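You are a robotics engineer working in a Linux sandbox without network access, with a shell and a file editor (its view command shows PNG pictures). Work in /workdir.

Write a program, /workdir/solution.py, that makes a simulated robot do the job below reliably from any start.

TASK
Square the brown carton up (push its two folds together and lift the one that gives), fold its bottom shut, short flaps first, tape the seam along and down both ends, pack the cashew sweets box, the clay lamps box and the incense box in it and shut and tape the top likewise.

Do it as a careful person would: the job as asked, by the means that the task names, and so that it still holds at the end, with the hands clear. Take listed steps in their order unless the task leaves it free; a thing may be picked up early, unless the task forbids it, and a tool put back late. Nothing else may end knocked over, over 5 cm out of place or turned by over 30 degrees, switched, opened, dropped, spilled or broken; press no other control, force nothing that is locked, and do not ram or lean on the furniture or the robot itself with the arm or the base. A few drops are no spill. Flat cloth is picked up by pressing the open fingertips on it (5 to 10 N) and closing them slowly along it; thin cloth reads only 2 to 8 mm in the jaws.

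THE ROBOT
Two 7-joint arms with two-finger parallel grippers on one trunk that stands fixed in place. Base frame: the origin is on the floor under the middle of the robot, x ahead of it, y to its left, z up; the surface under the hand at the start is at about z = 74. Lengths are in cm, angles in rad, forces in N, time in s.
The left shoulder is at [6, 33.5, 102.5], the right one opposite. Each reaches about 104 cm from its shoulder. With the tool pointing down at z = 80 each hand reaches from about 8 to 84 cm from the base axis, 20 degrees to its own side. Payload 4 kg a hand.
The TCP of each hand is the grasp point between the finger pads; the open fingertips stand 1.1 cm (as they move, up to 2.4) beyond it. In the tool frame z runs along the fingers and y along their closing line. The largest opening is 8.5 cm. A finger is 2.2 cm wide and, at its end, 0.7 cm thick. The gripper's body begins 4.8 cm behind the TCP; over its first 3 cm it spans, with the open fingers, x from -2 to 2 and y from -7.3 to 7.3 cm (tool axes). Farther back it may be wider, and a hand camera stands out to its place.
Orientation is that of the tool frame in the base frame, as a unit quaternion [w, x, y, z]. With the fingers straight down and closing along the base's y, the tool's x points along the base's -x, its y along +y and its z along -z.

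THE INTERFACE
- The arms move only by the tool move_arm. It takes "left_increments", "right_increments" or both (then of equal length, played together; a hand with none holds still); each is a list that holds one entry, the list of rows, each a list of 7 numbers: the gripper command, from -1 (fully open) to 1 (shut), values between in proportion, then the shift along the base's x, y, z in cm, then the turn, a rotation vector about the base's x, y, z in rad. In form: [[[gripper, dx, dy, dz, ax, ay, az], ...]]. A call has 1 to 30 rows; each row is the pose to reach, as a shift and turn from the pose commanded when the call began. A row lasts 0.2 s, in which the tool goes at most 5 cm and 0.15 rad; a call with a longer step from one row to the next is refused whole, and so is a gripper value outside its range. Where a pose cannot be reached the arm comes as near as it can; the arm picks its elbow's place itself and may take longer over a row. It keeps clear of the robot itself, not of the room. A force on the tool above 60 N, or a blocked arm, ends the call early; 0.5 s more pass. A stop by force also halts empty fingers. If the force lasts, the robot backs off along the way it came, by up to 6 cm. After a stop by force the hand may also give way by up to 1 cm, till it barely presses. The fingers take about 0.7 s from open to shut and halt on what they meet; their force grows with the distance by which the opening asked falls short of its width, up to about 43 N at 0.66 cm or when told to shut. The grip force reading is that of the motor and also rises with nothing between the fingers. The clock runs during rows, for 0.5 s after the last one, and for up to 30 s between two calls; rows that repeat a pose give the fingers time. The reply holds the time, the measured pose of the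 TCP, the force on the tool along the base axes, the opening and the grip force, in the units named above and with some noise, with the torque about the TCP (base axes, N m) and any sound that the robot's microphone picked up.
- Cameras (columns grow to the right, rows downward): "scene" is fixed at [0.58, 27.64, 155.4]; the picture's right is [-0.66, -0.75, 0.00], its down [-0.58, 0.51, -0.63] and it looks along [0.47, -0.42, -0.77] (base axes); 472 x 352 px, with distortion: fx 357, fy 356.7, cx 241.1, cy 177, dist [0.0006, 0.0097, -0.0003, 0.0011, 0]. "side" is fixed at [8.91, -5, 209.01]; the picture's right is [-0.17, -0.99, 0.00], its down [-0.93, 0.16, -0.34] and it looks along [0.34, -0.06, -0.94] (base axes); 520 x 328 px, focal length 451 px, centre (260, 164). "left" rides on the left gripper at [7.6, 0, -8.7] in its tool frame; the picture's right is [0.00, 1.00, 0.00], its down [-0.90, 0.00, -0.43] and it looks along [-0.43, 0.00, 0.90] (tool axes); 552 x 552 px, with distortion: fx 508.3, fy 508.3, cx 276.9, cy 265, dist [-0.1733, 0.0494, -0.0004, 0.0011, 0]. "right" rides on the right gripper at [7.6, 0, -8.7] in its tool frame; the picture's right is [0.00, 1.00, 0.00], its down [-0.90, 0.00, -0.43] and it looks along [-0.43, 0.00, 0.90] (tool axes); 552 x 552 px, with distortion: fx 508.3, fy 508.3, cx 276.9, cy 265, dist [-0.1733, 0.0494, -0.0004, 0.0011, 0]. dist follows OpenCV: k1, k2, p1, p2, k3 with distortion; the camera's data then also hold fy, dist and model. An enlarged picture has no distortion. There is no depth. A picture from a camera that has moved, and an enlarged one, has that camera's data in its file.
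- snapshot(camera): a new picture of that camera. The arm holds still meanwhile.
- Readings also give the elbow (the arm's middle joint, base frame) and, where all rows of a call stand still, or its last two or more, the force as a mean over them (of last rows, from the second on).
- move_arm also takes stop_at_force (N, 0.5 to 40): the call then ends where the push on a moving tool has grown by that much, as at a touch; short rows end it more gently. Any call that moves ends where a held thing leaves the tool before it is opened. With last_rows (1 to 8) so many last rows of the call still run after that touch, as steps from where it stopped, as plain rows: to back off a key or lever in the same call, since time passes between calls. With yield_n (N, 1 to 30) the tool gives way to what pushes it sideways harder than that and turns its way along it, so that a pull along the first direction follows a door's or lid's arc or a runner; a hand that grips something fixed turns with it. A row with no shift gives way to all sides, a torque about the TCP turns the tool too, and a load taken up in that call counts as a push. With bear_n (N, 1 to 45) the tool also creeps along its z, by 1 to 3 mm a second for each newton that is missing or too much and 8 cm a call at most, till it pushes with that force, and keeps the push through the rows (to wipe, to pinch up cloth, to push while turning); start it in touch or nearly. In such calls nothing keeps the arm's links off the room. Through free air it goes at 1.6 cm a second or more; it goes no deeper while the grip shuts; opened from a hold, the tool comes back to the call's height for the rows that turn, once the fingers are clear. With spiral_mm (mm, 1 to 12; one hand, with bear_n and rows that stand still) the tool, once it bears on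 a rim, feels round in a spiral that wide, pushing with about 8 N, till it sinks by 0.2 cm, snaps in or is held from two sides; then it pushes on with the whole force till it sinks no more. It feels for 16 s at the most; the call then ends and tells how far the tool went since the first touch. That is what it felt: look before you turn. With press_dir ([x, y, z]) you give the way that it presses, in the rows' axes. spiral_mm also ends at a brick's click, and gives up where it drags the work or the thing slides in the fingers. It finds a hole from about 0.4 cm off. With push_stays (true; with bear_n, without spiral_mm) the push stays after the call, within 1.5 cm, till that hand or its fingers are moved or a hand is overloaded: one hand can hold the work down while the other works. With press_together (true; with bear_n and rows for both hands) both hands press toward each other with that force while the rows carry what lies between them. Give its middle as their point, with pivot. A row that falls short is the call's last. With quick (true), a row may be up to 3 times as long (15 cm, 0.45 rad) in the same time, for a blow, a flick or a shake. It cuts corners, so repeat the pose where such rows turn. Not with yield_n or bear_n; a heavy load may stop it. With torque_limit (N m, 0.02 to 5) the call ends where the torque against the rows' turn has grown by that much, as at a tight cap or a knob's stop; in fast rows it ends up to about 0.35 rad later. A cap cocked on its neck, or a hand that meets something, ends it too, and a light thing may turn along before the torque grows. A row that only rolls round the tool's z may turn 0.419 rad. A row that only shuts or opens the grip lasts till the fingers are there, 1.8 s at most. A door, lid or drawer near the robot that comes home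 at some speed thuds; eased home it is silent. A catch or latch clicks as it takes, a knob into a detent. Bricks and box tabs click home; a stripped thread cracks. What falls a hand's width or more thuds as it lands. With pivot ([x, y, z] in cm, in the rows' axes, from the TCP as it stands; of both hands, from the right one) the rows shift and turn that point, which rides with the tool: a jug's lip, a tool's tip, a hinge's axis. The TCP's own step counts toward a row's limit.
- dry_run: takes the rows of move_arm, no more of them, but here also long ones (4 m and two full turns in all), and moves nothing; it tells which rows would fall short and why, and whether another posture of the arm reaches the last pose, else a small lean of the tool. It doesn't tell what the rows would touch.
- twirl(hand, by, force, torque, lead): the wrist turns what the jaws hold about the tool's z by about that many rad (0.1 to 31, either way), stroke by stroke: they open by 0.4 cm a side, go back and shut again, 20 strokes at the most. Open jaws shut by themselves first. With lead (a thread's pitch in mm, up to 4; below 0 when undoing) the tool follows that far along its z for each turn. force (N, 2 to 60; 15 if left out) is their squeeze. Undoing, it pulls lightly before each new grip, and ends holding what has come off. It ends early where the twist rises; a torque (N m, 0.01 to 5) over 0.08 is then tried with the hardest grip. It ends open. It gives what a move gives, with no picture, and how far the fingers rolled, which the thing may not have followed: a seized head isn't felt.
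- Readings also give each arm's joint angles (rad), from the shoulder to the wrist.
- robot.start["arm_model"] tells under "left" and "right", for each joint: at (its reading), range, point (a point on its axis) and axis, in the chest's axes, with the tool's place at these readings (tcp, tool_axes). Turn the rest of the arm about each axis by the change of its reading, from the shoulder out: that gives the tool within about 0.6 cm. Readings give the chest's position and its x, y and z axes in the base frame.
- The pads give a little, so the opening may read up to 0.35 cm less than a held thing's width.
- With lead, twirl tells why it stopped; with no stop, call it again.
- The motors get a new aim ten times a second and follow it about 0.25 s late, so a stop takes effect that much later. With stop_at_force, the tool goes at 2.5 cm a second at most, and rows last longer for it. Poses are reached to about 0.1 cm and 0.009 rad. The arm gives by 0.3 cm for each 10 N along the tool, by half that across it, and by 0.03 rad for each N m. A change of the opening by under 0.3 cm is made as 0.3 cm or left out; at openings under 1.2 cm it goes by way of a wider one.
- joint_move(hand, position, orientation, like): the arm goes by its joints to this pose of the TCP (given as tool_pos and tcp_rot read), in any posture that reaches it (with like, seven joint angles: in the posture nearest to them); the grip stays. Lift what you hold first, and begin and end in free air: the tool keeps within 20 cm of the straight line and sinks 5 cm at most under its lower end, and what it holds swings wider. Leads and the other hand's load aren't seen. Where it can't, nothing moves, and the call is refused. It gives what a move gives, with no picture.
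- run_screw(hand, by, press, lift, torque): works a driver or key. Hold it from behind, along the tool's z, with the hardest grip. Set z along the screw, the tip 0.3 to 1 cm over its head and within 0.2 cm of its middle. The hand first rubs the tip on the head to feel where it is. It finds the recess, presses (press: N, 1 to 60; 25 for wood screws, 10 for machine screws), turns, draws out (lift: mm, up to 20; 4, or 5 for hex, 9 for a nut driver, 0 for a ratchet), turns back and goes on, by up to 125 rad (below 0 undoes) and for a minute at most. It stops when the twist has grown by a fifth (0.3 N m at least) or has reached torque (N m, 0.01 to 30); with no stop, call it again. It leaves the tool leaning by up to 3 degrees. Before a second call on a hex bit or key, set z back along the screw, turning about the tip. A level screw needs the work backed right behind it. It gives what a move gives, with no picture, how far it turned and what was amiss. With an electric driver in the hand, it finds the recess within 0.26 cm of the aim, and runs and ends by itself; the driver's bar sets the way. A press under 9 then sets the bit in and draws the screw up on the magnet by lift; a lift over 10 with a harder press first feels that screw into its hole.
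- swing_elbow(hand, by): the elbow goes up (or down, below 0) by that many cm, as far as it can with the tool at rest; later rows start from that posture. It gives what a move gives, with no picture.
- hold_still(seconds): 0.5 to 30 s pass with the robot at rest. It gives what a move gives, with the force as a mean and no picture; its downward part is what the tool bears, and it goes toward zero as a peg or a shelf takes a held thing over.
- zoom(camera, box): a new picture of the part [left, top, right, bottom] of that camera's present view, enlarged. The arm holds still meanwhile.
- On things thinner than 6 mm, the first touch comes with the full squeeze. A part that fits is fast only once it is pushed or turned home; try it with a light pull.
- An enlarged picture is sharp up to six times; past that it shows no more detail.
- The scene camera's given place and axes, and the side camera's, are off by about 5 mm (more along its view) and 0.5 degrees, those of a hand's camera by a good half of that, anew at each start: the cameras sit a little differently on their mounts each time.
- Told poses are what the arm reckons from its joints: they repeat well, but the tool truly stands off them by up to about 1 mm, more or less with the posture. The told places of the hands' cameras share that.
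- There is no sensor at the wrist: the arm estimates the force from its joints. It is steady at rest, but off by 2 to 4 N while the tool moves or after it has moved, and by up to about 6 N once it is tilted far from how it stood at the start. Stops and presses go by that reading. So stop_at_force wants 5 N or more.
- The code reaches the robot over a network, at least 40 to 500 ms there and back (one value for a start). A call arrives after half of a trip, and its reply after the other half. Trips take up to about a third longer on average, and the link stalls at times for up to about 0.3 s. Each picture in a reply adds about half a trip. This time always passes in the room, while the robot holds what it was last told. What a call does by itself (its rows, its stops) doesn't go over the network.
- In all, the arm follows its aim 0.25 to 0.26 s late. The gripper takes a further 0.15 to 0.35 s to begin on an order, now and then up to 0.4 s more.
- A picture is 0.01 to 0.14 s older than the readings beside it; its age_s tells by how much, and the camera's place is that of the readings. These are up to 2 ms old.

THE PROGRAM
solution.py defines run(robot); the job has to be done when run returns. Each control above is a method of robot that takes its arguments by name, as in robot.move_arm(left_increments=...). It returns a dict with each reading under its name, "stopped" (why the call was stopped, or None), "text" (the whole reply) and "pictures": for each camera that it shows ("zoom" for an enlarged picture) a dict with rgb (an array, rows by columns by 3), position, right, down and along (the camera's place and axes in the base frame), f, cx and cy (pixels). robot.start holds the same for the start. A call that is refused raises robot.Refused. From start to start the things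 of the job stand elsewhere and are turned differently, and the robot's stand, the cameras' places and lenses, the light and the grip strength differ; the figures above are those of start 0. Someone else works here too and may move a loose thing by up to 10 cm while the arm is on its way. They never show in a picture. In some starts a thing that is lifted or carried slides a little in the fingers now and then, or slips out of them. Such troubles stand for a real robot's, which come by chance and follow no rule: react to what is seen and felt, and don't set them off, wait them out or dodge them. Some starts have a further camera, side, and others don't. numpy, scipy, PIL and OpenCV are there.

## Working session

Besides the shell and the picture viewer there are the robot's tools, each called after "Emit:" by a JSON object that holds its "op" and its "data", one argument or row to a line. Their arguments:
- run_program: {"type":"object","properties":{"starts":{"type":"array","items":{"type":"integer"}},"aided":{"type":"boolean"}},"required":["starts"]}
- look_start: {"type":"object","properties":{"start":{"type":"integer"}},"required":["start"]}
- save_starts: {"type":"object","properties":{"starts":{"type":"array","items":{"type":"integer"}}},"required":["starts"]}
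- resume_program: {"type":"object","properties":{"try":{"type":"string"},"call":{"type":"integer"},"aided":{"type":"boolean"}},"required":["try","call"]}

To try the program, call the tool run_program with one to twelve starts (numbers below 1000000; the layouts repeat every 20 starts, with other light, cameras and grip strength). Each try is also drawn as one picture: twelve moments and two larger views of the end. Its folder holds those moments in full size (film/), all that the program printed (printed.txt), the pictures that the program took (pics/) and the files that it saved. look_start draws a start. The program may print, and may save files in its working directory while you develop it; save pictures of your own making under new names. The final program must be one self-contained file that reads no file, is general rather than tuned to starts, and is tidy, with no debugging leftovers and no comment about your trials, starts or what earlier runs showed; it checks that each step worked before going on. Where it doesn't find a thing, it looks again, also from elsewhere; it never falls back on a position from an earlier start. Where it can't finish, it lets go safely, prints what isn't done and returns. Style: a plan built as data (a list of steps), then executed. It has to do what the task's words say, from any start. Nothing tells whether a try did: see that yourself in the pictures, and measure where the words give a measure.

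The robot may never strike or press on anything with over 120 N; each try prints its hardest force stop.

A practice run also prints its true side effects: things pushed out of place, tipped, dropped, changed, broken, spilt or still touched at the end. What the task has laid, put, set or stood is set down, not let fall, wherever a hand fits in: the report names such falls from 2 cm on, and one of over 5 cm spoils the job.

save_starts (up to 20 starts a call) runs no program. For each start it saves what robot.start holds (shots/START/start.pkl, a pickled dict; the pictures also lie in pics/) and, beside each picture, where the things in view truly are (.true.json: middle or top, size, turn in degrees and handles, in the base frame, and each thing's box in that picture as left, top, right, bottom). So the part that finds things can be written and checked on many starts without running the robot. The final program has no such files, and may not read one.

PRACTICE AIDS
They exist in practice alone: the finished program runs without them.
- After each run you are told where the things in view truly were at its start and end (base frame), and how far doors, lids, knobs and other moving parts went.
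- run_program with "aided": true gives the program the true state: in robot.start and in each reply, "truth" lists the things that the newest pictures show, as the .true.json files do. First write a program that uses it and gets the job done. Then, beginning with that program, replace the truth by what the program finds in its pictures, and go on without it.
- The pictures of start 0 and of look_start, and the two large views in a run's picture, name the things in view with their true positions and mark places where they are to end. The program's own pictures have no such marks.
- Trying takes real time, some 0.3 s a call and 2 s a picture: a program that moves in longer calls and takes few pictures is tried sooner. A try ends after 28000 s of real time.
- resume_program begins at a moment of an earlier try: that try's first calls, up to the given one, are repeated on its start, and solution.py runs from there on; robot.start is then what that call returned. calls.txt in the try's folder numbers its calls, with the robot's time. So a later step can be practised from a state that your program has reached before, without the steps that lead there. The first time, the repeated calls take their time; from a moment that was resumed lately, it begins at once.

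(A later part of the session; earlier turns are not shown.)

Emit:
{"op": "run_program", "data": {
  "starts": [33,34,35,36,72,44,51,59,43],
  "aided": true
}}

```text
start 33: the program ran to its end; ended at 702 s after 346 calls; force stops 0; side effects: none; picture: runs/060_start33/film.png
truly, at the start (base frame, cm): cashew sweets box middle [35.6, 21.0, 75.7], turned 167.0 degrees; brown carton inside top [42.0, -6.5, 82.8], turned -90.0 degrees; clay lamps box middle [47.0, 25.9, 75.9], turned 86.0 degrees; incense box middle [65.8, 23.6, 75.2], turned -157.0 degrees; brown carton back wall middle [46.5, -23.5, 75.2], turned to 178.0 degrees (shut 90.0, open 0.0); brown carton back top flap middle [55.9, -23.5, 75.2], turned to 0.0 degrees (shut 90.0, open 0.0); brown carton back bottom flap middle [37.1, -23.5, 75.2], turned to 0.0 degrees (shut 90.0, open 0.0); brown carton front top flap middle [55.9, -6.5, 74.2], turned to 0.0 degrees (shut 90.0, open 0.0); brown carton left wall middle [46.5, -3.0, 74.9], turned to 2.0 degrees (shut 90.0, open 0.0); brown carton left top flap middle [55.5, -3.0, 74.9], turned to 0.0 degrees (shut 90.0, open 0.0); brown carton front bottom flap middle [37.1, -6.5, 74.2], turned to 0.0 degrees (shut 90.0, open 0.0); brown carton left bottom flap middle [37.5, -3.0, 74.9], turned to 0.0 degrees (shut 90.0, open 0.0); red tape gun middle [48.9, -50.6, 76.9], turned 10.0 degrees; carton leaflet middle [85.9, -15.0, 87.3], turned -90.0 degrees
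truly, at the end (base frame, cm): brown carton middle [53.6, -7.7, 79.2], turned -92.0 degrees; cashew sweets box middle [44.6, -16.1, 76.4], turned 178.0 degrees; brown carton inside top [44.9, -7.4, 74.8], turned -92.0 degrees; clay lamps box middle [44.9, -2.7, 76.6], turned 177.0 degrees; incense box middle [44.7, -9.2, 75.7], turned 178.0 degrees; brown carton right top flap middle [44.6, -15.3, 83.9], turned to 90.0 degrees (shut 90.0, open 0.0); brown carton left top flap middle [45.2, 0.4, 83.9], turned to 90.0 degrees (shut 90.0, open 0.0); brown carton right wall middle [44.5, -19.6, 79.2], turned to 89.4 degrees (shut 90.0, open 0.0); brown carton left wall middle [45.4, 4.7, 79.2], turned to 89.4 degrees (shut 90.0, open 0.0); red tape gun middle [49.2, -49.9, 76.9], turned 10.0 degrees; brown carton back top flap middle [40.6, -7.4, 84.3], turned to 90.2 degrees (shut 90.0, open 0.0); brown carton front top flap middle [49.3, -7.5, 84.3], turned to 90.2 degrees (shut 90.0, open 0.0); brown carton left bottom flap middle [45.2, 0.4, 74.5], turned to 89.7 degrees (shut 90.0, open 0.0); brown carton back wall middle [36.3, -7.2, 79.2], turned to 90.6 degrees (shut 90.0, open 0.0); brown carton back bottom flap middle [40.6, -7.4, 74.2], turned to 90.0 degrees (shut 90.0, open 0.0); brown carton front bottom flap middle [49.3, -7.5, 74.2], turned to 90.0 degrees (shut 90.0, open 0.0)
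truly, parts that move: brown carton back wall turns from 90 (shut) to 0 (open) degrees: 178 at the start, 45.9 to 178 on the way, 90.6 at the end; brown carton back top flap turns from 90 (shut) to 0 (open) degrees: 0 at the start, 0 to 90.3 on the way, 90.2 at the end; brown carton back bottom flap turns from 90 (shut) to 0 (open) degrees: 0 at the start, -1.5 to 90.3 on the way, 90 at the end; brown carton front top flap turns from 90 (shut) to 0 (open) degrees: 0 at the start, -1.1 to 90.3 on the way, 90.2 at the end; brown carton left wall turns from 90 (shut) to 0 (open) degrees: 2 at the start, 2 to 134.1 on the way, 89.4 at the end; brown carton left top flap turns from 90 (shut) to 0 (open) degrees: 0 at the start, 0 to 90 on the way, 90 at the end; brown carton front bottom flap turns from 90 (shut) to 0 (open) degrees: 0 at the start, -3 to 90.3 on the way, 90 at the end; brown carton left bottom flap turns from 90 (shut) to 0 (open) degrees: 0 at the start, 0 to 94 on the way, 89.7 at the end
done to step 24, call 346, 702.0 s

start 34: the program ran to its end; ended at 814 s after 365 calls; force stops 0; side effects: none; picture: runs/060_start34/film.png
truly, at the start (base frame, cm): brown carton middle [42.3, -10.6, 74.2], turned -80.0 degrees; cashew sweets box middle [26.0, 20.6, 75.7], turned 85.0 degrees; brown carton inside top [37.9, -11.3, 82.8], turned -80.0 degrees; clay lamps box middle [36.0, 16.1, 75.9], turned -106.0 degrees; incense box middle [59.4, 17.4, 75.2], turned 3.0 degrees; brown carton back wall middle [45.2, -27.3, 75.2], turned to 178.0 degrees (shut 90.0, open 0.0); brown carton back top flap middle [54.4, -25.7, 75.2], turned to 0.0 degrees (shut 90.0, open 0.0); brown carton back bottom flap middle [36.0, -28.9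, 75.2], turned to 0.0 degrees (shut 90.0, open 0.0); brown carton front top flap middle [51.6, -9.0, 74.2], turned to 0.0 degrees (shut 90.0, open 0.0); brown carton left wall middle [41.7, -7.1, 74.9], turned to 2.0 degrees (shut 90.0, open 0.0); brown carton left top flap middle [50.6, -5.6, 74.9], turned to 0.0 degrees (shut 90.0, open 0.0); brown carton front bottom flap middle [33.1, -12.2, 74.2], turned to 0.0 degrees (shut 90.0, open 0.0); brown carton left bottom flap middle [32.9, -8.6, 74.9], turned to 0.0 degrees (shut 90.0, open 0.0); carton leaflet middle [78.9, -14.0, 87.3], turned -83.0 degrees; red tape gun middle [38.9, -55.6, 76.9], turned 10.0 degrees
truly, at the end (base frame, cm): brown carton middle [47.3, -10.3, 79.2], turned -93.0 degrees; cashew sweets box middle [38.1, -18.7, 76.4], turned 178.0 degrees; brown carton inside top [38.7, -9.9, 74.8], turned -93.0 degrees; clay lamps box middle [38.8, -5.2, 76.6], turned -4.0 degrees; incense box middle [38.5, -11.7, 75.7], turned -2.0 degrees; brown carton left top flap middle [39.0, -2.1, 83.9], turned to 90.0 degrees (shut 90.0, open 0.0); brown carton right top flap middle [38.3, -17.8, 83.9], turned to 90.0 degrees (shut 90.0, open 0.0); brown carton left wall middle [39.2, 2.2, 79.2], turned to 89.6 degrees (shut 90.0, open 0.0); brown carton right wall middle [38.1, -22.1, 79.2], turned to 89.6 degrees (shut 90.0, open 0.0); red tape gun middle [39.3, -55.6, 76.9], turned 10.0 degrees; brown carton back top flap middle [34.3, -9.8, 84.3], turned to 90.2 degrees (shut 90.0, open 0.0); brown carton front top flap middle [43.0, -10.1, 84.3], turned to 90.2 degrees (shut 90.0, open 0.0); brown carton left bottom flap middle [39.0, -2.1, 74.5], turned to 89.7 degrees (shut 90.0, open 0.0); brown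 carton back wall middle [30.0, -9.6, 79.2], turned to 90.4 degrees (shut 90.0, open 0.0); brown carton back bottom flap middle [34.3, -9.8, 74.2], turned to 90.0 degrees (shut 90.0, open 0.0); brown carton front bottom flap middle [43.0, -10.1, 74.2], turned to 90.0 degrees (shut 90.0, open 0.0)
truly, parts that move: brown carton back wall turns from 90 (shut) to 0 (open) degrees: 178 at the start, 45.7 to 178 on the way, 90.4 at the end; brown carton back top flap turns from 90 (shut) to 0 (open) degrees: 0 at the start, -0.2 to 90.3 on the way, 90.2 at the end; brown carton back bottom flap turns from 90 (shut) to 0 (open) degrees: 0 at the start, -1.5 to 90.3 on the way, 90 at the end; brown carton front top flap turns from 90 (shut) to 0 (open) degrees: 0 at the start, -1.9 to 90.3 on the way, 90.2 at the end; brown carton left wall turns from 90 (shut) to 0 (open) degrees: 2 at the start, 2 to 134.3 on the way, 89.6 at the end; brown carton left top flap turns from 90 (shut) to 0 (open) degrees: 0 at the start, 0 to 90 on the way, 90 at the end; brown carton front bottom flap turns from 90 (shut) to 0 (open) degrees: 0 at the start, -3.2 to 90.3 on the way, 90 at the end; brown carton left bottom flap turns from 90 (shut) to 0 (open) degrees: 0 at the start, 0 to 94.6 on the way, 89.7 at the end
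pack the cashew sweets box: the fingers met something above the cashew sweets box
done to step 24, call 365, 812.9 s

start 35: the program ran to its end; ended at 286 s after 169 calls; force stops 0; side effects: gift tape gun is still touched; picture: runs/060_start35/film.png
truly, at the start (base frame, cm): brown carton middle [52.5, -7.5, 74.2], turned -84.0 degrees; cashew sweets box middle [39.1, 22.2, 75.7], turned 168.0 degrees; brown carton inside top [48.0, -7.9, 82.8], turned -84.0 degrees; clay lamps box middle [53.1, 11.0, 75.9], turned -10.0 degrees; incense box middle [57.8, 28.4, 75.2], turned 148.0 degrees; brown carton front bottom flap middle [43.1, -8.5, 74.2], turned to 0.0 degrees (shut 90.0, open 0.0); brown carton left bottom flap middle [43.2, -4.9, 74.9], turned to 0.0 degrees (shut 90.0, open 0.0); brown carton back bottom flap middle [45.0, -25.4, 75.2], turned to 0.0 degrees (shut 90.0, open 0.0); brown carton left wall middle [52.1, -4.0, 74.9], turned to 2.0 degrees (shut 90.0, open 0.0); brown carton back wall middle [54.3, -24.3, 75.2], turned to 178.0 degrees (shut 90.0, open 0.0); brown carton right bottom flap middle [45.7, -28.8, 74.5], turned to -0.0 degrees (shut 90.0, open 0.0); brown carton right wall middle [54.7, -27.9, 74.5], turned to 2.0 degrees (shut 90.0, open 0.0); brown carton left top flap middle [61.0, -3.0, 74.9], turned to 0.0 degrees (shut 90.0, open 0.0); brown carton front top flap middle [61.8, -6.4, 74.2], turned to 0.0 degrees (shut 90.0, open 0.0); brown carton back top flap middle [63.6, -23.3, 75.2], turned to 0.0 degrees (shut 90.0, open 0.0); brown carton right top flap middle [63.6, -26.9, 74.5], turned to -0.0 degrees (shut 90.0, open 0.0)
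truly, at the end (base frame, cm): brown carton middle [48.1, -0.2, 87.6], turned -159.0 degrees; cashew sweets box middle [42.0, 27.5, 75.7], turned 90.0 degrees; brown carton inside top [51.2, -8.3, 92.1], turned -159.0 degrees; clay lamps box middle [69.1, 38.1, 75.9], turned 0.0 degrees; incense box middle [57.8, 28.4, 75.2], turned 148.0 degrees; red tape gun middle [53.0, -34.4, 109.4], turned 21.0 degrees; brown carton front bottom flap middle [49.3, -3.3, 95.4], turned to 51.9 degrees (shut 90.0, open 0.0); brown carton left bottom flap middle [58.6, -5.5, 92.5], turned to 87.4 degrees (shut 90.0, open 0.0); brown carton back bottom flap middle [53.1, -13.2, 95.4], turned to 51.9 degrees (shut 90.0, open 0.0); brown carton right bottom flap middle [43.8, -11.1, 92.5], turned to 87.4 degrees (shut 90.0, open 0.0); brown carton back wall middle [54.3, -16.4, 87.6], turned to 90.1 degrees (shut 90.0, open 0.0); brown carton left wall middle [62.6, -4.0, 87.6], turned to 89.9 degrees (shut 90.0, open 0.0); brown carton right wall middle [39.8, -12.6, 87.6], turned to 89.9 degrees (shut 90.0, open 0.0); brown carton front top flap middle [48.2, -0.3, 78.3], turned to 1.6 degrees (shut 90.0, open 0.0); brown carton back top flap middle [54.3, -16.5, 78.3], turned to -1.2 degrees (shut 90.0, open 0.0); brown carton left top flap middle [62.6, -4.0, 78.7], turned to 0.0 degrees (shut 90.0, open 0.0)
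truly, parts that move: brown carton front bottom flap turns from 90 (shut) to 0 (open) degrees: 0 at the start, 0 to 90.3 on the way, 51.9 at the end; brown carton left bottom flap turns from 90 (shut) to 0 (open) degrees: 0 at the start, 0 to 90 on the way, 87.4 at the end; brown carton back bottom flap turns from 90 (shut) to 0 (open) degrees: 0 at the start, -1.4 to 90.3 on the way, 51.9 at the end; brown carton left wall turns from 90 (shut) to 0 (open) degrees: 2 at the start, 2 to 134 on the way, 89.9 at the end; brown carton back wall turns from 90 (shut) to 0 (open) degrees: 178 at the start, 46 to 178 on the way, 90.1 at the end; brown carton right bottom flap turns from 90 (shut) to 0 (open) degrees: -0 at the start, -0 to 97.6 on the way, 87.4 at the end; brown carton right wall turns from 90 (shut) to 0 (open) degrees: 2 at the start, 2 to 134 on the way, 89.9 at the end; brown carton left top flap turns from 90 (shut) to 0 (open) degrees: 0 at the start, 0 to 0 on the way, 0 at the end
take the tape gun for the bottom: it found no way there; nothing moved
tape the bottom seam: the right hand cannot reach
tape the bottom seam: the right hand cannot reach
SETBACK at step 8
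take the tape gun for the bottom: it found no way there; nothing moved
tape the bottom seam: the right hand cannot reach
tape the bottom seam: the right hand cannot reach
SETBACK at step 8
take the tape gun for the bottom: it found no way there; nothing moved
tape the bottom seam: the right hand cannot reach
tape the bottom seam: the right hand cannot reach
FAILED step 8 tape the bottom seam at call 166, 285.5 s

start 36: the program ran to its end; ended at 830 s after 414 calls; force stops 0; side effects: none; picture: runs/060_start36/film.png
truly, at the start (base frame, cm): brown carton middle [36.1, -20.0, 74.2], turned -94.0 degrees; cashew sweets box middle [33.7, 8.7, 75.7], turned 91.0 degrees; brown carton inside top [31.6, -19.7, 82.8], turned -94.0 degrees; clay lamps box middle [48.5, 6.2, 75.9], turned -120.0 degrees; incense box middle [63.1, 13.5, 75.2], turned 100.0 degrees; brown carton back top flap middle [44.2, -37.6, 75.2], turned to 0.0 degrees (shut 90.0, open 0.0); brown carton right top flap middle [43.6, -41.1, 74.5], turned to -0.0 degrees (shut 90.0, open 0.0); brown carton front top flap middle [45.4, -20.7, 74.2], turned to 0.0 degrees (shut 90.0, open 0.0); brown carton left top flap middle [45.3, -17.2, 74.9], turned to 0.0 degrees (shut 90.0, open 0.0); brown carton back wall middle [34.9, -37.0, 75.2], turned to 178.0 degrees (shut 90.0, open 0.0); brown carton right wall middle [34.6, -40.5, 74.5], turned to 2.0 degrees (shut 90.0, open 0.0); brown carton left wall middle [36.3, -16.5, 74.9], turned to 2.0 degrees (shut 90.0, open 0.0); red tape gun middle [43.9, -60.6, 76.9], turned 10.0 degrees; brown carton left bottom flap middle [27.4, -15.9, 74.9], turned to 0.0 degrees (shut 90.0, open 0.0); brown carton back bottom flap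 middle [25.5, -36.3, 75.2], turned to 0.0 degrees (shut 90.0, open 0.0); carton leaflet middle [80.8, -14.2, 87.3], turned -91.0 degrees
truly, at the end (base frame, cm): brown carton middle [44.0, -10.2, 79.2], turned -91.0 degrees; cashew sweets box middle [35.3, -18.7, 76.4], turned 179.0 degrees; brown carton inside top [35.3, -10.0, 74.8], turned -91.0 degrees; clay lamps box middle [35.5, -5.2, 76.6], turned 178.0 degrees; incense box middle [35.2, -11.7, 75.7], turned 179.0 degrees; brown carton right top flap middle [35.1, -17.9, 83.9], turned to 90.0 degrees (shut 90.0, open 0.0); brown carton left top flap middle [35.5, -2.2, 83.9], turned to 90.0 degrees (shut 90.0, open 0.0); brown carton right wall middle [35.1, -22.2, 79.2], turned to 89.7 degrees (shut 90.0, open 0.0); brown carton left wall middle [35.6, 2.1, 79.2], turned to 89.7 degrees (shut 90.0, open 0.0); brown carton back top flap middle [31.0, -10.0, 84.3], turned to 90.2 degrees (shut 90.0, open 0.0); brown carton front top flap middle [39.7, -10.1, 84.3], turned to 90.2 degrees (shut 90.0, open 0.0); brown carton left bottom flap middle [35.5, -2.2, 74.5], turned to 89.7 degrees (shut 90.0, open 0.0); brown carton back wall middle [26.6, -9.9, 79.2], turned to 90.3 degrees (shut 90.0, open 0.0); red tape gun middle [44.3, -60.1, 76.9], turned 12.0 degrees; brown carton back bottom flap middle [31.0, -10.0, 74.2], turned to 90.0 degrees (shut 90.0, open 0.0); brown carton front bottom flap middle [39.7, -10.1, 74.2], turned to 90.0 degrees (shut 90.0, open 0.0)
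truly, parts that move: brown carton back top flap turns from 90 (shut) to 0 (open) degrees: 0 at the start, -0.1 to 90.3 on the way, 90.2 at the end; brown carton right top flap turns from 90 (shut) to 0 (open) degrees: -0 at the start, -0 to 98.1 on the way, 90 at the end; brown carton front top flap turns from 90 (shut) to 0 (open) degrees: 0 at the start, -2.4 to 90.3 on the way, 90.2 at the end; brown carton left top flap turns from 90 (shut) to 0 (open) degrees: 0 at the start, 0 to 90 on the way, 90 at the end; brown carton back wall turns from 90 (shut) to 0 (open) degrees: 178 at the start, 45.7 to 178 on the way, 90.3 at the end; brown carton right wall turns from 90 (shut) to 0 (open) degrees: 2 at the start, 2 to 134.3 on the way, 89.7 at the end; brown carton left wall turns from 90 (shut) to 0 (open) degrees: 2 at the start, 2 to 134.3 on the way, 89.7 at the end; brown carton left bottom flap turns from 90 (shut) to 0 (open) degrees: 0 at the start, 0 to 94.1 on the way, 89.7 at the end
SETBACK at step 11
done to step 24, call 414, 830.0 s

start 72: the program ran to its end; ended at 770 s after 363 calls; force stops 0; side effects: none; picture: runs/060_start72/film.png
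truly, at the start (base frame, cm): brown carton middle [44.8, -1.4, 74.2], turned -71.0 degrees; cashew sweets box middle [50.5, 36.5, 75.7], turned 152.0 degrees; brown carton inside top [40.6, -2.8, 82.8], turned -71.0 degrees; clay lamps box middle [44.7, 22.1, 75.9], turned 115.0 degrees; incense box middle [64.7, 21.0, 75.2], turned -79.0 degrees; brown carton back top flap middle [59.2, -14.4, 75.2], turned to 0.0 degrees (shut 90.0, open 0.0); brown carton back wall middle [50.4, -17.5, 75.2], turned to 178.0 degrees (shut 90.0, open 0.0); brown carton front top flap middle [53.7, 1.7, 74.2], turned to 0.0 degrees (shut 90.0, open 0.0); brown carton right top flap middle [60.0, -17.9, 74.5], turned to -0.0 degrees (shut 90.0, open 0.0); brown carton right wall middle [51.5, -20.8, 74.5], turned to 2.0 degrees (shut 90.0, open 0.0); brown carton left top flap middle [52.2, 4.9, 74.9], turned to 0.0 degrees (shut 90.0, open 0.0); brown carton left wall middle [43.7, 1.9, 74.9], turned to 2.0 degrees (shut 90.0, open 0.0); brown carton back bottom flap middle [41.5, -20.5, 75.2], turned to 0.0 degrees (shut 90.0, open 0.0); brown carton right bottom flap middle [43.0, -23.7, 74.5], turned to -0.0 degrees (shut 90.0, open 0.0); brown carton front bottom flap middle [36.0, -4.4, 74.2], turned to 0.0 degrees (shut 90.0, open 0.0); brown carton left bottom flap middle [35.2, -1.0, 74.9], turned to 0.0 degrees (shut 90.0, open 0.0)
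truly, at the end (base frame, cm): brown carton middle [53.6, -2.8, 79.2], turned -92.0 degrees; cashew sweets box middle [44.5, -11.3, 76.4], turned 178.0 degrees; brown carton inside top [44.9, -2.5, 74.8], turned -92.0 degrees; clay lamps box middle [45.0, 2.2, 76.6], turned 177.0 degrees; incense box middle [44.9, -4.3, 75.7], turned -2.0 degrees; brown carton right top flap middle [44.6, -10.4, 83.9], turned to 90.0 degrees (shut 90.0, open 0.0); brown carton left top flap middle [45.3, 5.3, 83.9], turned to 90.0 degrees (shut 90.0, open 0.0); brown carton right wall middle [44.5, -14.7, 79.2], turned to 89.6 degrees (shut 90.0, open 0.0); brown carton left wall middle [45.4, 9.7, 79.2], turned to 89.6 degrees (shut 90.0, open 0.0); red tape gun middle [49.3, -45.6, 76.9], turned 12.0 degrees; brown carton back top flap middle [40.6, -2.4, 84.3], turned to 90.2 degrees (shut 90.0, open 0.0); brown carton front top flap middle [49.3, -2.6, 84.3], turned to 90.2 degrees (shut 90.0, open 0.0); brown carton left bottom flap middle [45.3, 5.3, 74.5], turned to 89.7 degrees (shut 90.0, open 0.0); brown carton back wall middle [36.3, -2.2, 79.2], turned to 90.4 degrees (shut 90.0, open 0.0); brown carton back bottom flap middle [40.6, -2.4, 74.2], turned to 90.0 degrees (shut 90.0, open 0.0); brown carton front bottom flap middle [49.3, -2.6, 74.2], turned to 90.0 degrees (shut 90.0, open 0.0)
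truly, parts that move: brown carton back top flap turns from 90 (shut) to 0 (open) degrees: 0 at the start, 0 to 90.3 on the way, 90.2 at the end; brown carton back wall turns from 90 (shut) to 0 (open) degrees: 178 at the start, 45.5 to 178 on the way, 90.4 at the end; brown carton front top flap turns from 90 (shut) to 0 (open) degrees: 0 at the start, -1.1 to 90.3 on the way, 90.2 at the end; brown carton right top flap turns from 90 (shut) to 0 (open) degrees: -0 at the start, -0 to 97.2 on the way, 90 at the end; brown carton right wall turns from 90 (shut) to 0 (open) degrees: 2 at the start, 2 to 134.5 on the way, 89.6 at the end; brown carton left top flap turns from 90 (shut) to 0 (open) degrees: 0 at the start, 0 to 90 on the way, 90 at the end; brown carton left wall turns from 90 (shut) to 0 (open) degrees: 2 at the start, 2 to 134.5 on the way, 89.6 at the end; brown carton back bottom flap turns from 90 (shut) to 0 (open) degrees: 0 at the start, -1.4 to 90.3 on the way, 90 at the end
done to step 24, call 363, 769.2 s

start 44: the program ran to its end; ended at 730 s after 347 calls; force stops 0; side effects: none; picture: runs/060_start44/film.png
truly, at the start (base frame, cm): brown carton middle [46.4, -15.9, 74.2], turned -7.0 degrees; cashew sweets box middle [39.9, 23.5, 75.7], turned -108.0 degrees; brown carton inside top [45.8, -20.3, 82.8], turned -7.0 degrees; clay lamps box middle [51.5, 13.5, 75.9], turned 64.0 degrees; incense box middle [71.3, 14.9, 75.2], turned -1.0 degrees; brown carton left bottom flap middle [41.8, -24.4, 74.9], turned to 0.0 degrees (shut 90.0, open 0.0); brown carton front bottom flap middle [45.2, -25.2, 74.2], turned to 0.0 degrees (shut 90.0, open 0.0); brown carton left wall middle [42.9, -15.5, 74.9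], turned to 2.0 degrees (shut 90.0, open 0.0); brown carton back bottom flap middle [62.1, -27.3, 75.2], turned to 0.0 degrees (shut 90.0, open 0.0); brown carton back wall middle [63.2, -18.0, 75.2], turned to 178.0 degrees (shut 90.0, open 0.0); brown carton left top flap middle [44.0, -6.6, 74.9], turned to 0.0 degrees (shut 90.0, open 0.0); brown carton front top flap middle [47.5, -6.6, 74.2], turned to 0.0 degrees (shut 90.0, open 0.0); brown carton back top flap middle [64.4, -8.7, 75.2], turned to 0.0 degrees (shut 90.0, open 0.0); carton leaflet middle [86.7, -31.1, 87.3], turned -91.0 degrees; red tape gun middle [53.9, -55.6, 76.9], turned 10.0 degrees
truly, at the end (base frame, cm): brown carton middle [55.2, -10.4, 79.2], turned -92.0 degrees; cashew sweets box middle [46.2, -18.6, 76.4], turned -2.0 degrees; brown carton inside top [46.6, -10.0, 74.8], turned -92.0 degrees; clay lamps box middle [46.8, -5.2, 76.6], turned -3.0 degrees; incense box middle [46.4, -11.7, 75.7], turned -2.0 degrees; brown carton right top flap middle [46.2, -17.9, 83.9], turned to 89.9 degrees (shut 90.0, open 0.0); brown carton left top flap middle [46.9, -2.2, 83.9], turned to 89.9 degrees (shut 90.0, open 0.0); brown carton right wall middle [46.1, -22.2, 79.2], turned to 89.8 degrees (shut 90.0, open 0.0); brown carton left wall middle [47.0, 2.1, 79.2], turned to 89.8 degrees (shut 90.0, open 0.0); brown carton back top flap middle [42.2, -9.9, 84.3], turned to 90.2 degrees (shut 90.0, open 0.0); brown carton front top flap middle [50.9, -10.2, 84.3], turned to 90.2 degrees (shut 90.0, open 0.0); brown carton left bottom flap middle [46.9, -2.2, 74.5], turned to 89.7 degrees (shut 90.0, open 0.0); red tape gun middle [54.2, -55.6, 76.9], turned 10.0 degrees; brown carton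 back wall middle [37.9, -9.7, 79.2], turned to 90.2 degrees (shut 90.0, open 0.0); brown carton back bottom flap middle [42.2, -9.9, 74.2], turned to 90.0 degrees (shut 90.0, open 0.0); brown carton front bottom flap middle [50.9, -10.2, 74.2], turned to 90.0 degrees (shut 90.0, open 0.0)
truly, parts that move: brown carton left bottom flap turns from 90 (shut) to 0 (open) degrees: 0 at the start, 0 to 94.4 on the way, 89.7 at the end; brown carton front bottom flap turns from 90 (shut) to 0 (open) degrees: 0 at the start, -2.8 to 90.3 on the way, 90 at the end; brown carton left wall turns from 90 (shut) to 0 (open) degrees: 2 at the start, 2 to 134.4 on the way, 89.8 at the end; brown carton back bottom flap turns from 90 (shut) to 0 (open) degrees: 0 at the start, -1.5 to 90.3 on the way, 90 at the end; brown carton back wall turns from 90 (shut) to 0 (open) degrees: 178 at the start, 45.6 to 178 on the way, 90.2 at the end; brown carton left top flap turns from 90 (shut) to 0 (open) degrees: 0 at the start, 0 to 90 on the way, 89.9 at the end; brown carton front top flap turns from 90 (shut) to 0 (open) degrees: 0 at the start, -1.3 to 90.3 on the way, 90.2 at the end; brown carton back top flap turns from 90 (shut) to 0 (open) degrees: 0 at the start, 0 to 90.3 on the way, 90.2 at the end
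done to step 24, call 347, 729.6 s

start 51: the program ran to its end; ended at 710 s after 346 calls; force stops 0; side effects: none; picture: runs/060_start51/film.png
truly, at the start (base frame, cm): brown carton middle [41.5, -21.5, 74.2], turned -90.0 degrees; cashew sweets box middle [34.1, 9.2, 75.7], turned -104.0 degrees; brown carton inside top [37.0, -21.5, 82.8], turned -90.0 degrees; clay lamps box middle [41.2, -5.3, 75.9], turned 7.0 degrees; incense box middle [50.1, 12.5, 75.2], turned 137.0 degrees; brown carton back top flap middle [50.9, -38.5, 75.2], turned to 0.0 degrees (shut 90.0, open 0.0); brown carton back wall middle [41.5, -38.5, 75.2], turned to 178.0 degrees (shut 90.0, open 0.0); brown carton front top flap middle [50.9, -21.5, 74.2], turned to 0.0 degrees (shut 90.0, open 0.0); brown carton left top flap middle [50.5, -18.0, 74.9], turned to 0.0 degrees (shut 90.0, open 0.0); brown carton left wall middle [41.5, -18.0, 74.9], turned to 2.0 degrees (shut 90.0, open 0.0); brown carton back bottom flap middle [32.1, -38.5, 75.2], turned to 0.0 degrees (shut 90.0, open 0.0); carton leaflet middle [80.9, -30.0, 87.3], turned -90.0 degrees; brown carton front bottom flap middle [32.1, -21.5, 74.2], turned to 0.0 degrees (shut 90.0, open 0.0); brown carton left bottom flap middle [32.5, -18.0, 74.9], turned to 0.0 degrees (shut 90.0, open 0.0); red tape gun middle [43.9, -65.6, 76.9], turned 10.0 degrees
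truly, at the end (base frame, cm): brown carton middle [51.9, -10.6, 79.2], turned -92.0 degrees; cashew sweets box middle [42.8, -19.0, 76.4], turned -2.0 degrees; brown carton inside top [43.2, -10.3, 74.8], turned -92.0 degrees; clay lamps box middle [43.1, -5.5, 76.6], turned -3.0 degrees; incense box middle [43.1, -12.0, 75.7], turned 178.0 degrees; brown carton left top flap middle [43.6, -2.5, 83.9], turned to 90.0 degrees (shut 90.0, open 0.0); brown carton right top flap middle [42.9, -18.2, 83.9], turned to 90.0 degrees (shut 90.0, open 0.0); brown carton left wall middle [43.7, 1.9, 79.2], turned to 89.5 degrees (shut 90.0, open 0.0); brown carton right wall middle [42.7, -22.5, 79.2], turned to 89.5 degrees (shut 90.0, open 0.0); brown carton back top flap middle [38.9, -10.2, 84.3], turned to 90.2 degrees (shut 90.0, open 0.0); brown carton front top flap middle [47.6, -10.4, 84.3], turned to 90.2 degrees (shut 90.0, open 0.0); brown carton left bottom flap middle [43.6, -2.5, 74.5], turned to 89.7 degrees (shut 90.0, open 0.0); brown carton back wall middle [34.5, -10.0, 79.2], turned to 90.5 degrees (shut 90.0, open 0.0); brown carton back bottom flap middle [38.9, -10.2, 74.2], turned to 90.0 degrees (shut 90.0, open 0.0); brown carton front bottom flap middle [47.6, -10.4, 74.2], turned to 90.0 degrees (shut 90.0, open 0.0); red tape gun middle [43.9, -65.8, 76.9], turned 9.0 degrees
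truly, parts that move: brown carton back top flap turns from 90 (shut) to 0 (open) degrees: 0 at the start, -0.5 to 90.3 on the way, 90.2 at the end; brown carton back wall turns from 90 (shut) to 0 (open) degrees: 178 at the start, 45.8 to 178 on the way, 90.5 at the end; brown carton front top flap turns from 90 (shut) to 0 (open) degrees: 0 at the start, -1.1 to 90.3 on the way, 90.2 at the end; brown carton left top flap turns from 90 (shut) to 0 (open) degrees: 0 at the start, 0 to 90 on the way, 90 at the end; brown carton left wall turns from 90 (shut) to 0 (open) degrees: 2 at the start, 2 to 134.2 on the way, 89.5 at the end; brown carton back bottom flap turns from 90 (shut) to 0 (open) degrees: 0 at the start, -1.4 to 90.3 on the way, 90 at the end; brown carton front bottom flap turns from 90 (shut) to 0 (open) degrees: 0 at the start, -3 to 90.3 on the way, 90 at the end; brown carton left bottom flap turns from 90 (shut) to 0 (open) degrees: 0 at the start, 0 to 95.4 on the way, 89.7 at the end
done to step 24, call 346, 709.3 s

start 59: the program ran to its end; ended at 745 s after 340 calls; force stops 0; side effects: none; picture: runs/060_start59/film.png
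truly, at the start (base frame, cm): cashew sweets box middle [25.4, 13.4, 75.7], turned -33.0 degrees; brown carton inside top [35.3, -14.2, 82.8], turned -118.0 degrees; clay lamps box middle [37.4, 17.6, 75.9], turned -96.0 degrees; incense box middle [50.4, 8.5, 75.2], turned -42.0 degrees; brown carton back top flap middle [39.4, -35.7, 75.2], turned to 0.0 degrees (shut 90.0, open 0.0); carton leaflet middle [70.9, -24.7, 87.3], turned -95.0 degrees; brown carton front top flap middle [47.5, -20.8, 74.2], turned to 0.0 degrees (shut 90.0, open 0.0); brown carton left top flap middle [48.8, -17.5, 74.9], turned to 0.0 degrees (shut 90.0, open 0.0); brown carton back wall middle [31.1, -31.2, 75.2], turned to 178.0 degrees (shut 90.0, open 0.0); red tape gun middle [38.9, -55.6, 76.9], turned 10.0 degrees; brown carton left wall middle [40.9, -13.2, 74.9], turned to 2.0 degrees (shut 90.0, open 0.0); brown carton back bottom flap middle [22.9, -26.7, 75.2], turned to 0.0 degrees (shut 90.0, open 0.0); brown carton front bottom flap middle [31.0, -11.8, 74.2], turned to 0.0 degrees (shut 90.0, open 0.0); brown carton left bottom flap middle [33.0, -8.9, 74.9], turned to 0.0 degrees (shut 90.0, open 0.0)
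truly, at the end (base frame, cm): brown carton middle [47.0, -10.4, 79.2], turned -92.0 degrees; cashew sweets box middle [37.9, -18.8, 76.4], turned -2.0 degrees; brown carton inside top [38.4, -10.1, 74.8], turned -92.0 degrees; clay lamps box middle [38.5, -5.2, 76.6], turned -3.0 degrees; incense box middle [38.5, -11.7, 75.7], turned -2.0 degrees; brown carton right top flap middle [38.1, -18.0, 83.9], turned to 89.9 degrees (shut 90.0, open 0.0); brown carton right wall middle [37.9, -22.3, 79.2], turned to 89.7 degrees (shut 90.0, open 0.0); brown carton left top flap middle [38.6, -2.3, 83.9], turned to 89.9 degrees (shut 90.0, open 0.0); brown carton left wall middle [38.8, 2.0, 79.2], turned to 89.7 degrees (shut 90.0, open 0.0); brown carton back top flap middle [34.0, -10.0, 84.3], turned to 90.2 degrees (shut 90.0, open 0.0); red tape gun middle [39.0, -55.4, 76.9], turned 10.0 degrees; brown carton front top flap middle [42.7, -10.3, 84.3], turned to 90.2 degrees (shut 90.0, open 0.0); brown carton left bottom flap middle [38.6, -2.3, 74.5], turned to 89.7 degrees (shut 90.0, open 0.0); brown carton back wall middle [29.7, -9.9, 79.2], turned to 90.3 degrees (shut 90.0, open 0.0); brown carton back bottom flap middle [34.0, -10.0, 74.2], turned to 90.0 degrees (shut 90.0, open 0.0); brown carton front bottom flap middle [42.7, -10.3, 74.2], turned to 90.0 degrees (shut 90.0, open 0.0)
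truly, parts that move: brown carton back top flap turns from 90 (shut) to 0 (open) degrees: 0 at the start, -0.1 to 90.3 on the way, 90.2 at the end; brown carton front top flap turns from 90 (shut) to 0 (open) degrees: 0 at the start, -0.8 to 90.3 on the way, 90.2 at the end; brown carton left top flap turns from 90 (shut) to 0 (open) degrees: 0 at the start, 0 to 90 on the way, 89.9 at the end; brown carton back wall turns from 90 (shut) to 0 (open) degrees: 178 at the start, 45.4 to 178 on the way, 90.3 at the end; brown carton left wall turns from 90 (shut) to 0 (open) degrees: 2 at the start, 2 to 134.6 on the way, 89.7 at the end; brown carton back bottom flap turns from 90 (shut) to 0 (open) degrees: 0 at the start, -1.5 to 90.3 on the way, 90 at the end; brown carton front bottom flap turns from 90 (shut) to 0 (open) degrees: 0 at the start, -3.3 to 90.3 on the way, 90 at the end; brown carton left bottom flap turns from 90 (shut) to 0 (open) degrees: 0 at the start, 0 to 94.5 on the way, 89.7 at the end
done to step 24, call 340, 744.1 s

start 43: the program ran to its end; ended at 750 s after 349 calls; force stops 0; side effects: none; picture: runs/060_start43/film.png
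truly, at the start (base frame, cm): brown carton middle [45.3, -13.4, 74.2], turned -116.0 degrees; cashew sweets box middle [30.7, 21.1, 75.7], turned 53.0 degrees; brown carton inside top [41.3, -11.4, 82.8], turned -116.0 degrees; clay lamps box middle [42.5, 15.7, 75.9], turned -79.0 degrees; incense box middle [60.7, 7.0, 75.2], turned -154.0 degrees; brown carton back top flap middle [46.2, -32.8, 75.2], turned to 0.0 degrees (shut 90.0, open 0.0); brown carton back wall middle [37.8, -28.6, 75.2], turned to 178.0 degrees (shut 90.0, open 0.0); brown carton front top flap middle [53.7, -17.5, 74.2], turned to 0.0 degrees (shut 90.0, open 0.0); brown carton left top flap middle [54.9, -14.2, 74.9], turned to 0.0 degrees (shut 90.0, open 0.0); brown carton back bottom flap middle [29.4, -24.5, 75.2], turned to 0.0 degrees (shut 90.0, open 0.0); brown carton left wall middle [46.8, -10.2, 74.9], turned to 2.0 degrees (shut 90.0, open 0.0); brown carton right bottom flap middle [28.2, -27.8, 74.5], turned to -0.0 degrees (shut 90.0, open 0.0); brown carton left bottom flap middle [38.7, -6.3, 74.9], turned to 0.0 degrees (shut 90.0, open 0.0); brown carton front bottom flap middle [36.9, -9.3, 74.2], turned to 0.0 degrees (shut 90.0, open 0.0); carton leaflet middle [77.3, -27.8, 87.3], turned -79.0 degrees; red tape gun middle [43.9, -55.6, 76.9], turned 10.0 degrees
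truly, at the end (base frame, cm): brown carton middle [51.8, -10.2, 79.2], turned -93.0 degrees; cashew sweets box middle [42.6, -18.6, 76.4], turned -2.0 degrees; brown carton inside top [43.1, -9.8, 74.8], turned -93.0 degrees; clay lamps box middle [43.1, -5.3, 76.6], turned -3.0 degrees; incense box middle [43.0, -11.8, 75.7], turned 177.0 degrees; brown carton right top flap middle [42.7, -17.7, 83.9], turned to 90.0 degrees (shut 90.0, open 0.0); brown carton left top flap middle [43.5, -2.0, 83.9], turned to 90.0 degrees (shut 90.0, open 0.0); brown carton right wall middle [42.6, -22.0, 79.2], turned to 89.6 degrees (shut 90.0, open 0.0); brown carton left wall middle [43.6, 2.3, 79.2], turned to 89.6 degrees (shut 90.0, open 0.0); red tape gun middle [43.8, -55.3, 76.9], turned 11.0 degrees; brown carton back top flap middle [38.7, -9.7, 84.3], turned to 90.2 degrees (shut 90.0, open 0.0); brown carton front top flap middle [47.5, -10.0, 84.3], turned to 90.2 degrees (shut 90.0, open 0.0); brown carton left bottom flap middle [43.5, -2.0, 74.5], turned to 89.7 degrees (shut 90.0, open 0.0); brown carton back wall middle [34.4, -9.5, 79.2], turned to 90.4 degrees (shut 90.0, open 0.0); brown carton back bottom flap middle [38.7, -9.7, 74.2], turned to 90.0 degrees (shut 90.0, open 0.0); brown carton front bottom flap middle [47.5, -10.0, 74.2], turned to 90.0 degrees (shut 90.0, open 0.0)
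truly, parts that move: brown carton back top flap turns from 90 (shut) to 0 (open) degrees: 0 at the start, -0.1 to 90.3 on the way, 90.2 at the end; brown carton back wall turns from 90 (shut) to 0 (open) degrees: 178 at the start, 45.6 to 178 on the way, 90.4 at the end; brown carton front top flap turns from 90 (shut) to 0 (open) degrees: 0 at the start, -1.2 to 90.3 on the way, 90.2 at the end; brown carton left top flap turns from 90 (shut) to 0 (open) degrees: 0 at the start, 0 to 90 on the way, 90 at the end; brown carton back bottom flap turns from 90 (shut) to 0 (open) degrees: 0 at the start, -1.4 to 90.3 on the way, 90 at the end; brown carton left wall turns from 90 (shut) to 0 (open) degrees: 2 at the start, 2 to 134.4 on the way, 89.6 at the end; brown carton right bottom flap turns from 90 (shut) to 0 (open) degrees: -0 at the start, -0 to 99.6 on the way, 89.7 at the end; brown carton left bottom flap turns from 90 (shut) to 0 (open) degrees: 0 at the start, 0 to 90 on the way, 89.7 at the end
done to step 24, call 349, 749.1 s
```

```bash
cd /workdir; sed -n '/== 7 /,$p' runs/060_start35/log.txt | sed 's/| [a-z]*=[^C?!]*/| /' | cut -c1-260 | head -36; echo; grep -n "seen tape\|^== [89]\|^== 1[01] " runs/060_start36/log.txt | cut -c1-150
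```

```text
== 7 take the tape gun for the bottom
106 214s travel:564 R(49.0,-51.4,100.9)F(-0,-0,-0)w8.5 | C(42.2,-10.8,87.6)-147,90
107 pic right
      fit tape gun (49.0,-50.5,10.6) 0.94
   seen find_gun True (49.0,-50.5,10.6)0,0 err(0.05,0.15,0.6)
108 217s grasp_gun:1505 R(44.4,-53.1,89.3)F(-1,-1,1)w5.5 | C(42.2,-10.8,87.6)-147,90 ?rq(-1.7,0.8,-1.1,2.3,-0.9,-0.0,2.0)e(0,-62,133)
109 219s close_on_handle:1440 R(44.3,-53.1,82.8)F(-1,0,0)w5.5 | C(42.2,-10.8,87.6)-147,90 ?rq(-1.7,1.1,-1.2,2.3,-0.8,-0.3,2.1)e(-0,-70,122)
110 222s close_on_handle:1441 R(44.3,-53.1,77.2)F(-0,-1,1)w5.5 | C(42.2,-10.8,87.6)-147,90 ?rq(-1.7,1.3,-1.1,2.3,-0.7,-0.4,2.1)e(0,-73,114)
111 223s close_on_handle:1443 R(44.3,-53.1,77.3)F(-2,-1,2)w2.2 | C(42.2,-10.8,87.6)-147,90 ?rq(-1.7,1.3,-1.1,2.3,-0.7,-0.4,2.1)e(0,-73,114)
112 pic right
      fit tape gun (0.2,-0.1,0.1,1.5) 1.00
   seen held gun True (-4.8,-1.7,3.3) 43.5
   HELD rtg (3.3,-1.7,3.8) 0
113 228s raise_elbow:540 R(44.3,-53.1,77.3)F(-1,1,1)w2.2 | C(42.2,-10.8,87.6)-147,90 e(21,-61,130) ?rq(-1.1,0.8,-0.1,2.4,1.1,-0.7,0.1)e(21,-61,130)
114 230s grasp_gun:1510 R(44.3,-53.1,79.3)F(-0,0,-3)w2.2 | C(42.2,-10.8,87.6)-147,90 ?rq(-1.1,0.8,-0.2,2.4,1.1,-0.7,0.1)e(19,-59,133)
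115 233s grasp_gun:1511 R(46.8,-52.5,90.6)F(-0,1,-4)w2.2 | C(42.2,-10.8,87.6)-147,90
116 235s travel:559 R(46.8,-52.5,104.0)F(-1,0,-4)w2.2 | C(42.2,-10.8,87.6)-147,90
   REFUSED joint_move travel:561 it found no way there; nothing moved
117 236s back_off:1032 L(50.7,-2.7,117.9)F(1,-0,0)w8.5 R(46.8,-52.6,104.1)F(-1,-0,-4)w2.2 | C(42.2,-10.8,87.6)-147,90
118 pic right
      fit tape gun (-0.0,-0.1,0.0,0.8) 1.00
   seen held gun True (-4.8,-1.7,3.3) 42.7
   done 7 at call 118
== 8 tape the bottom seam
119 pic left
      fit carton (46.8,-18.1,-56.4,0.5,88.0,89.1,48.5,48.5) 0.99
   seen find_carton True (46.8,-18.1,-56.4) skew 0.5 folds (88,89,48,48)
120 239s tape_seam:1582 L(42.1,-21.0,100.3)F(-1,1,2)w8.5 | C(42.2,-10.8,87.6)-147,90
121 242s press_down:1291 L(42.2,-20.9,94.3)F(1,-1,11)w8.7 | C(42.2,-10.8,87.6)-147,90
122 243s press_down:1296 L(42.2,-20.9,94.2)F(0,0,17)w8.7 | C(42.3,-10.8,87.6)-147,90
123 244s press_down:1296 L(42.2,-21.0,94.2)F(-0,2,22)w8.7 | C(42.3,-10.9,87.6)-147,90
124 245s press_down:1296 L(42.3,-21.0,94.2)F(-0,2,24)w8.7 | C(42.3,-11.0,87.6)-147,90
125 247s tape_seam:1585 L(42.3,-21.0,94.2)F(0,2,24)w8.7 R(49.8,-37.7,112.2)F(-1,0,-4)w2.2 | C(42.3,-11.0,87.6)-147,90 ?rq(-0.2,0.6,0.6,1.1,2.3,-2.1,-3.1)e(29,-38,137) ! right hand out of reach, approached as far as the arm can: row 8 (row 8: joint 6, 7 at its 
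126 248s withdraw_gun:1616 L(42.3,-21.0,94.2)F(0,2,24)w8.7 R(49.8,-37.6,112.4)F(0,0,-4)w2.2 | C(42.3,-11.0,87.6)-147,90 ?rq(-0.2,0.6,0.6,1.1,2.4,-2.1,-3.1)e(29,-38,138) ! right hand out of reach, approached as far as the arm can: row 1 (row 1: joint 6, 7 at it
127 250s travel:564 L(45.7,-13.3,102.8)F(1,0,-0)w8.5 | C(44.6,-7.1,87.6)-152,90 ?rq(-0.2,0.6,0.6,1.1,2.4,-2.1,-3.1)e(29,-38,138) ! stopped in row 4 (left hand): the held thing left the tool
128 251s travel:564 L(50.6,-2.8,117.9)F(2,-2,-1)w8.5 | C(44.6,-7.1,87.6)-152,90 ?rq(-0.2,0.6,0.6,1.1,2.4,-2.1,-3.1)e(29,-38,138)

198:== 8 tape the bottom seam
237:   seen tape [0.72 0.7  0.7  0.68 0.66 0.61 0.56 0.53 0.51 0.51 0.43 0.46]
239:== 9 put the tape gun back after the bottom
253:== 10 turn the taped bottom straight
268:== 11 check the ends of the bottom tape
273:   seen tape [0.61 0.59 0.59]
274:   seen tape [0.1  0.08 0.01]
310:== 8 tape the bottom seam
349:   seen tape [0.71 0.69 0.67 0.65 0.65 0.59 0.58 0.54 0.54 0.54 0.47 0.49]
351:== 9 put the tape gun back after the bottom
365:== 10 turn the taped bottom straight
379:== 11 check the ends of the bottom tape
383:   seen tape [0.64 0.6  0.58]
384:   seen tape [1.03 0.97 0.87]
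611:   seen tape [0.73 0.69 0.66 0.62 0.56 0.52 0.47 0.39 0.35 0.33 0.31 0.33]
651:   seen tape [0.57 0.57 0.56]
652:   seen tape [0.82 0.79 0.77]
```

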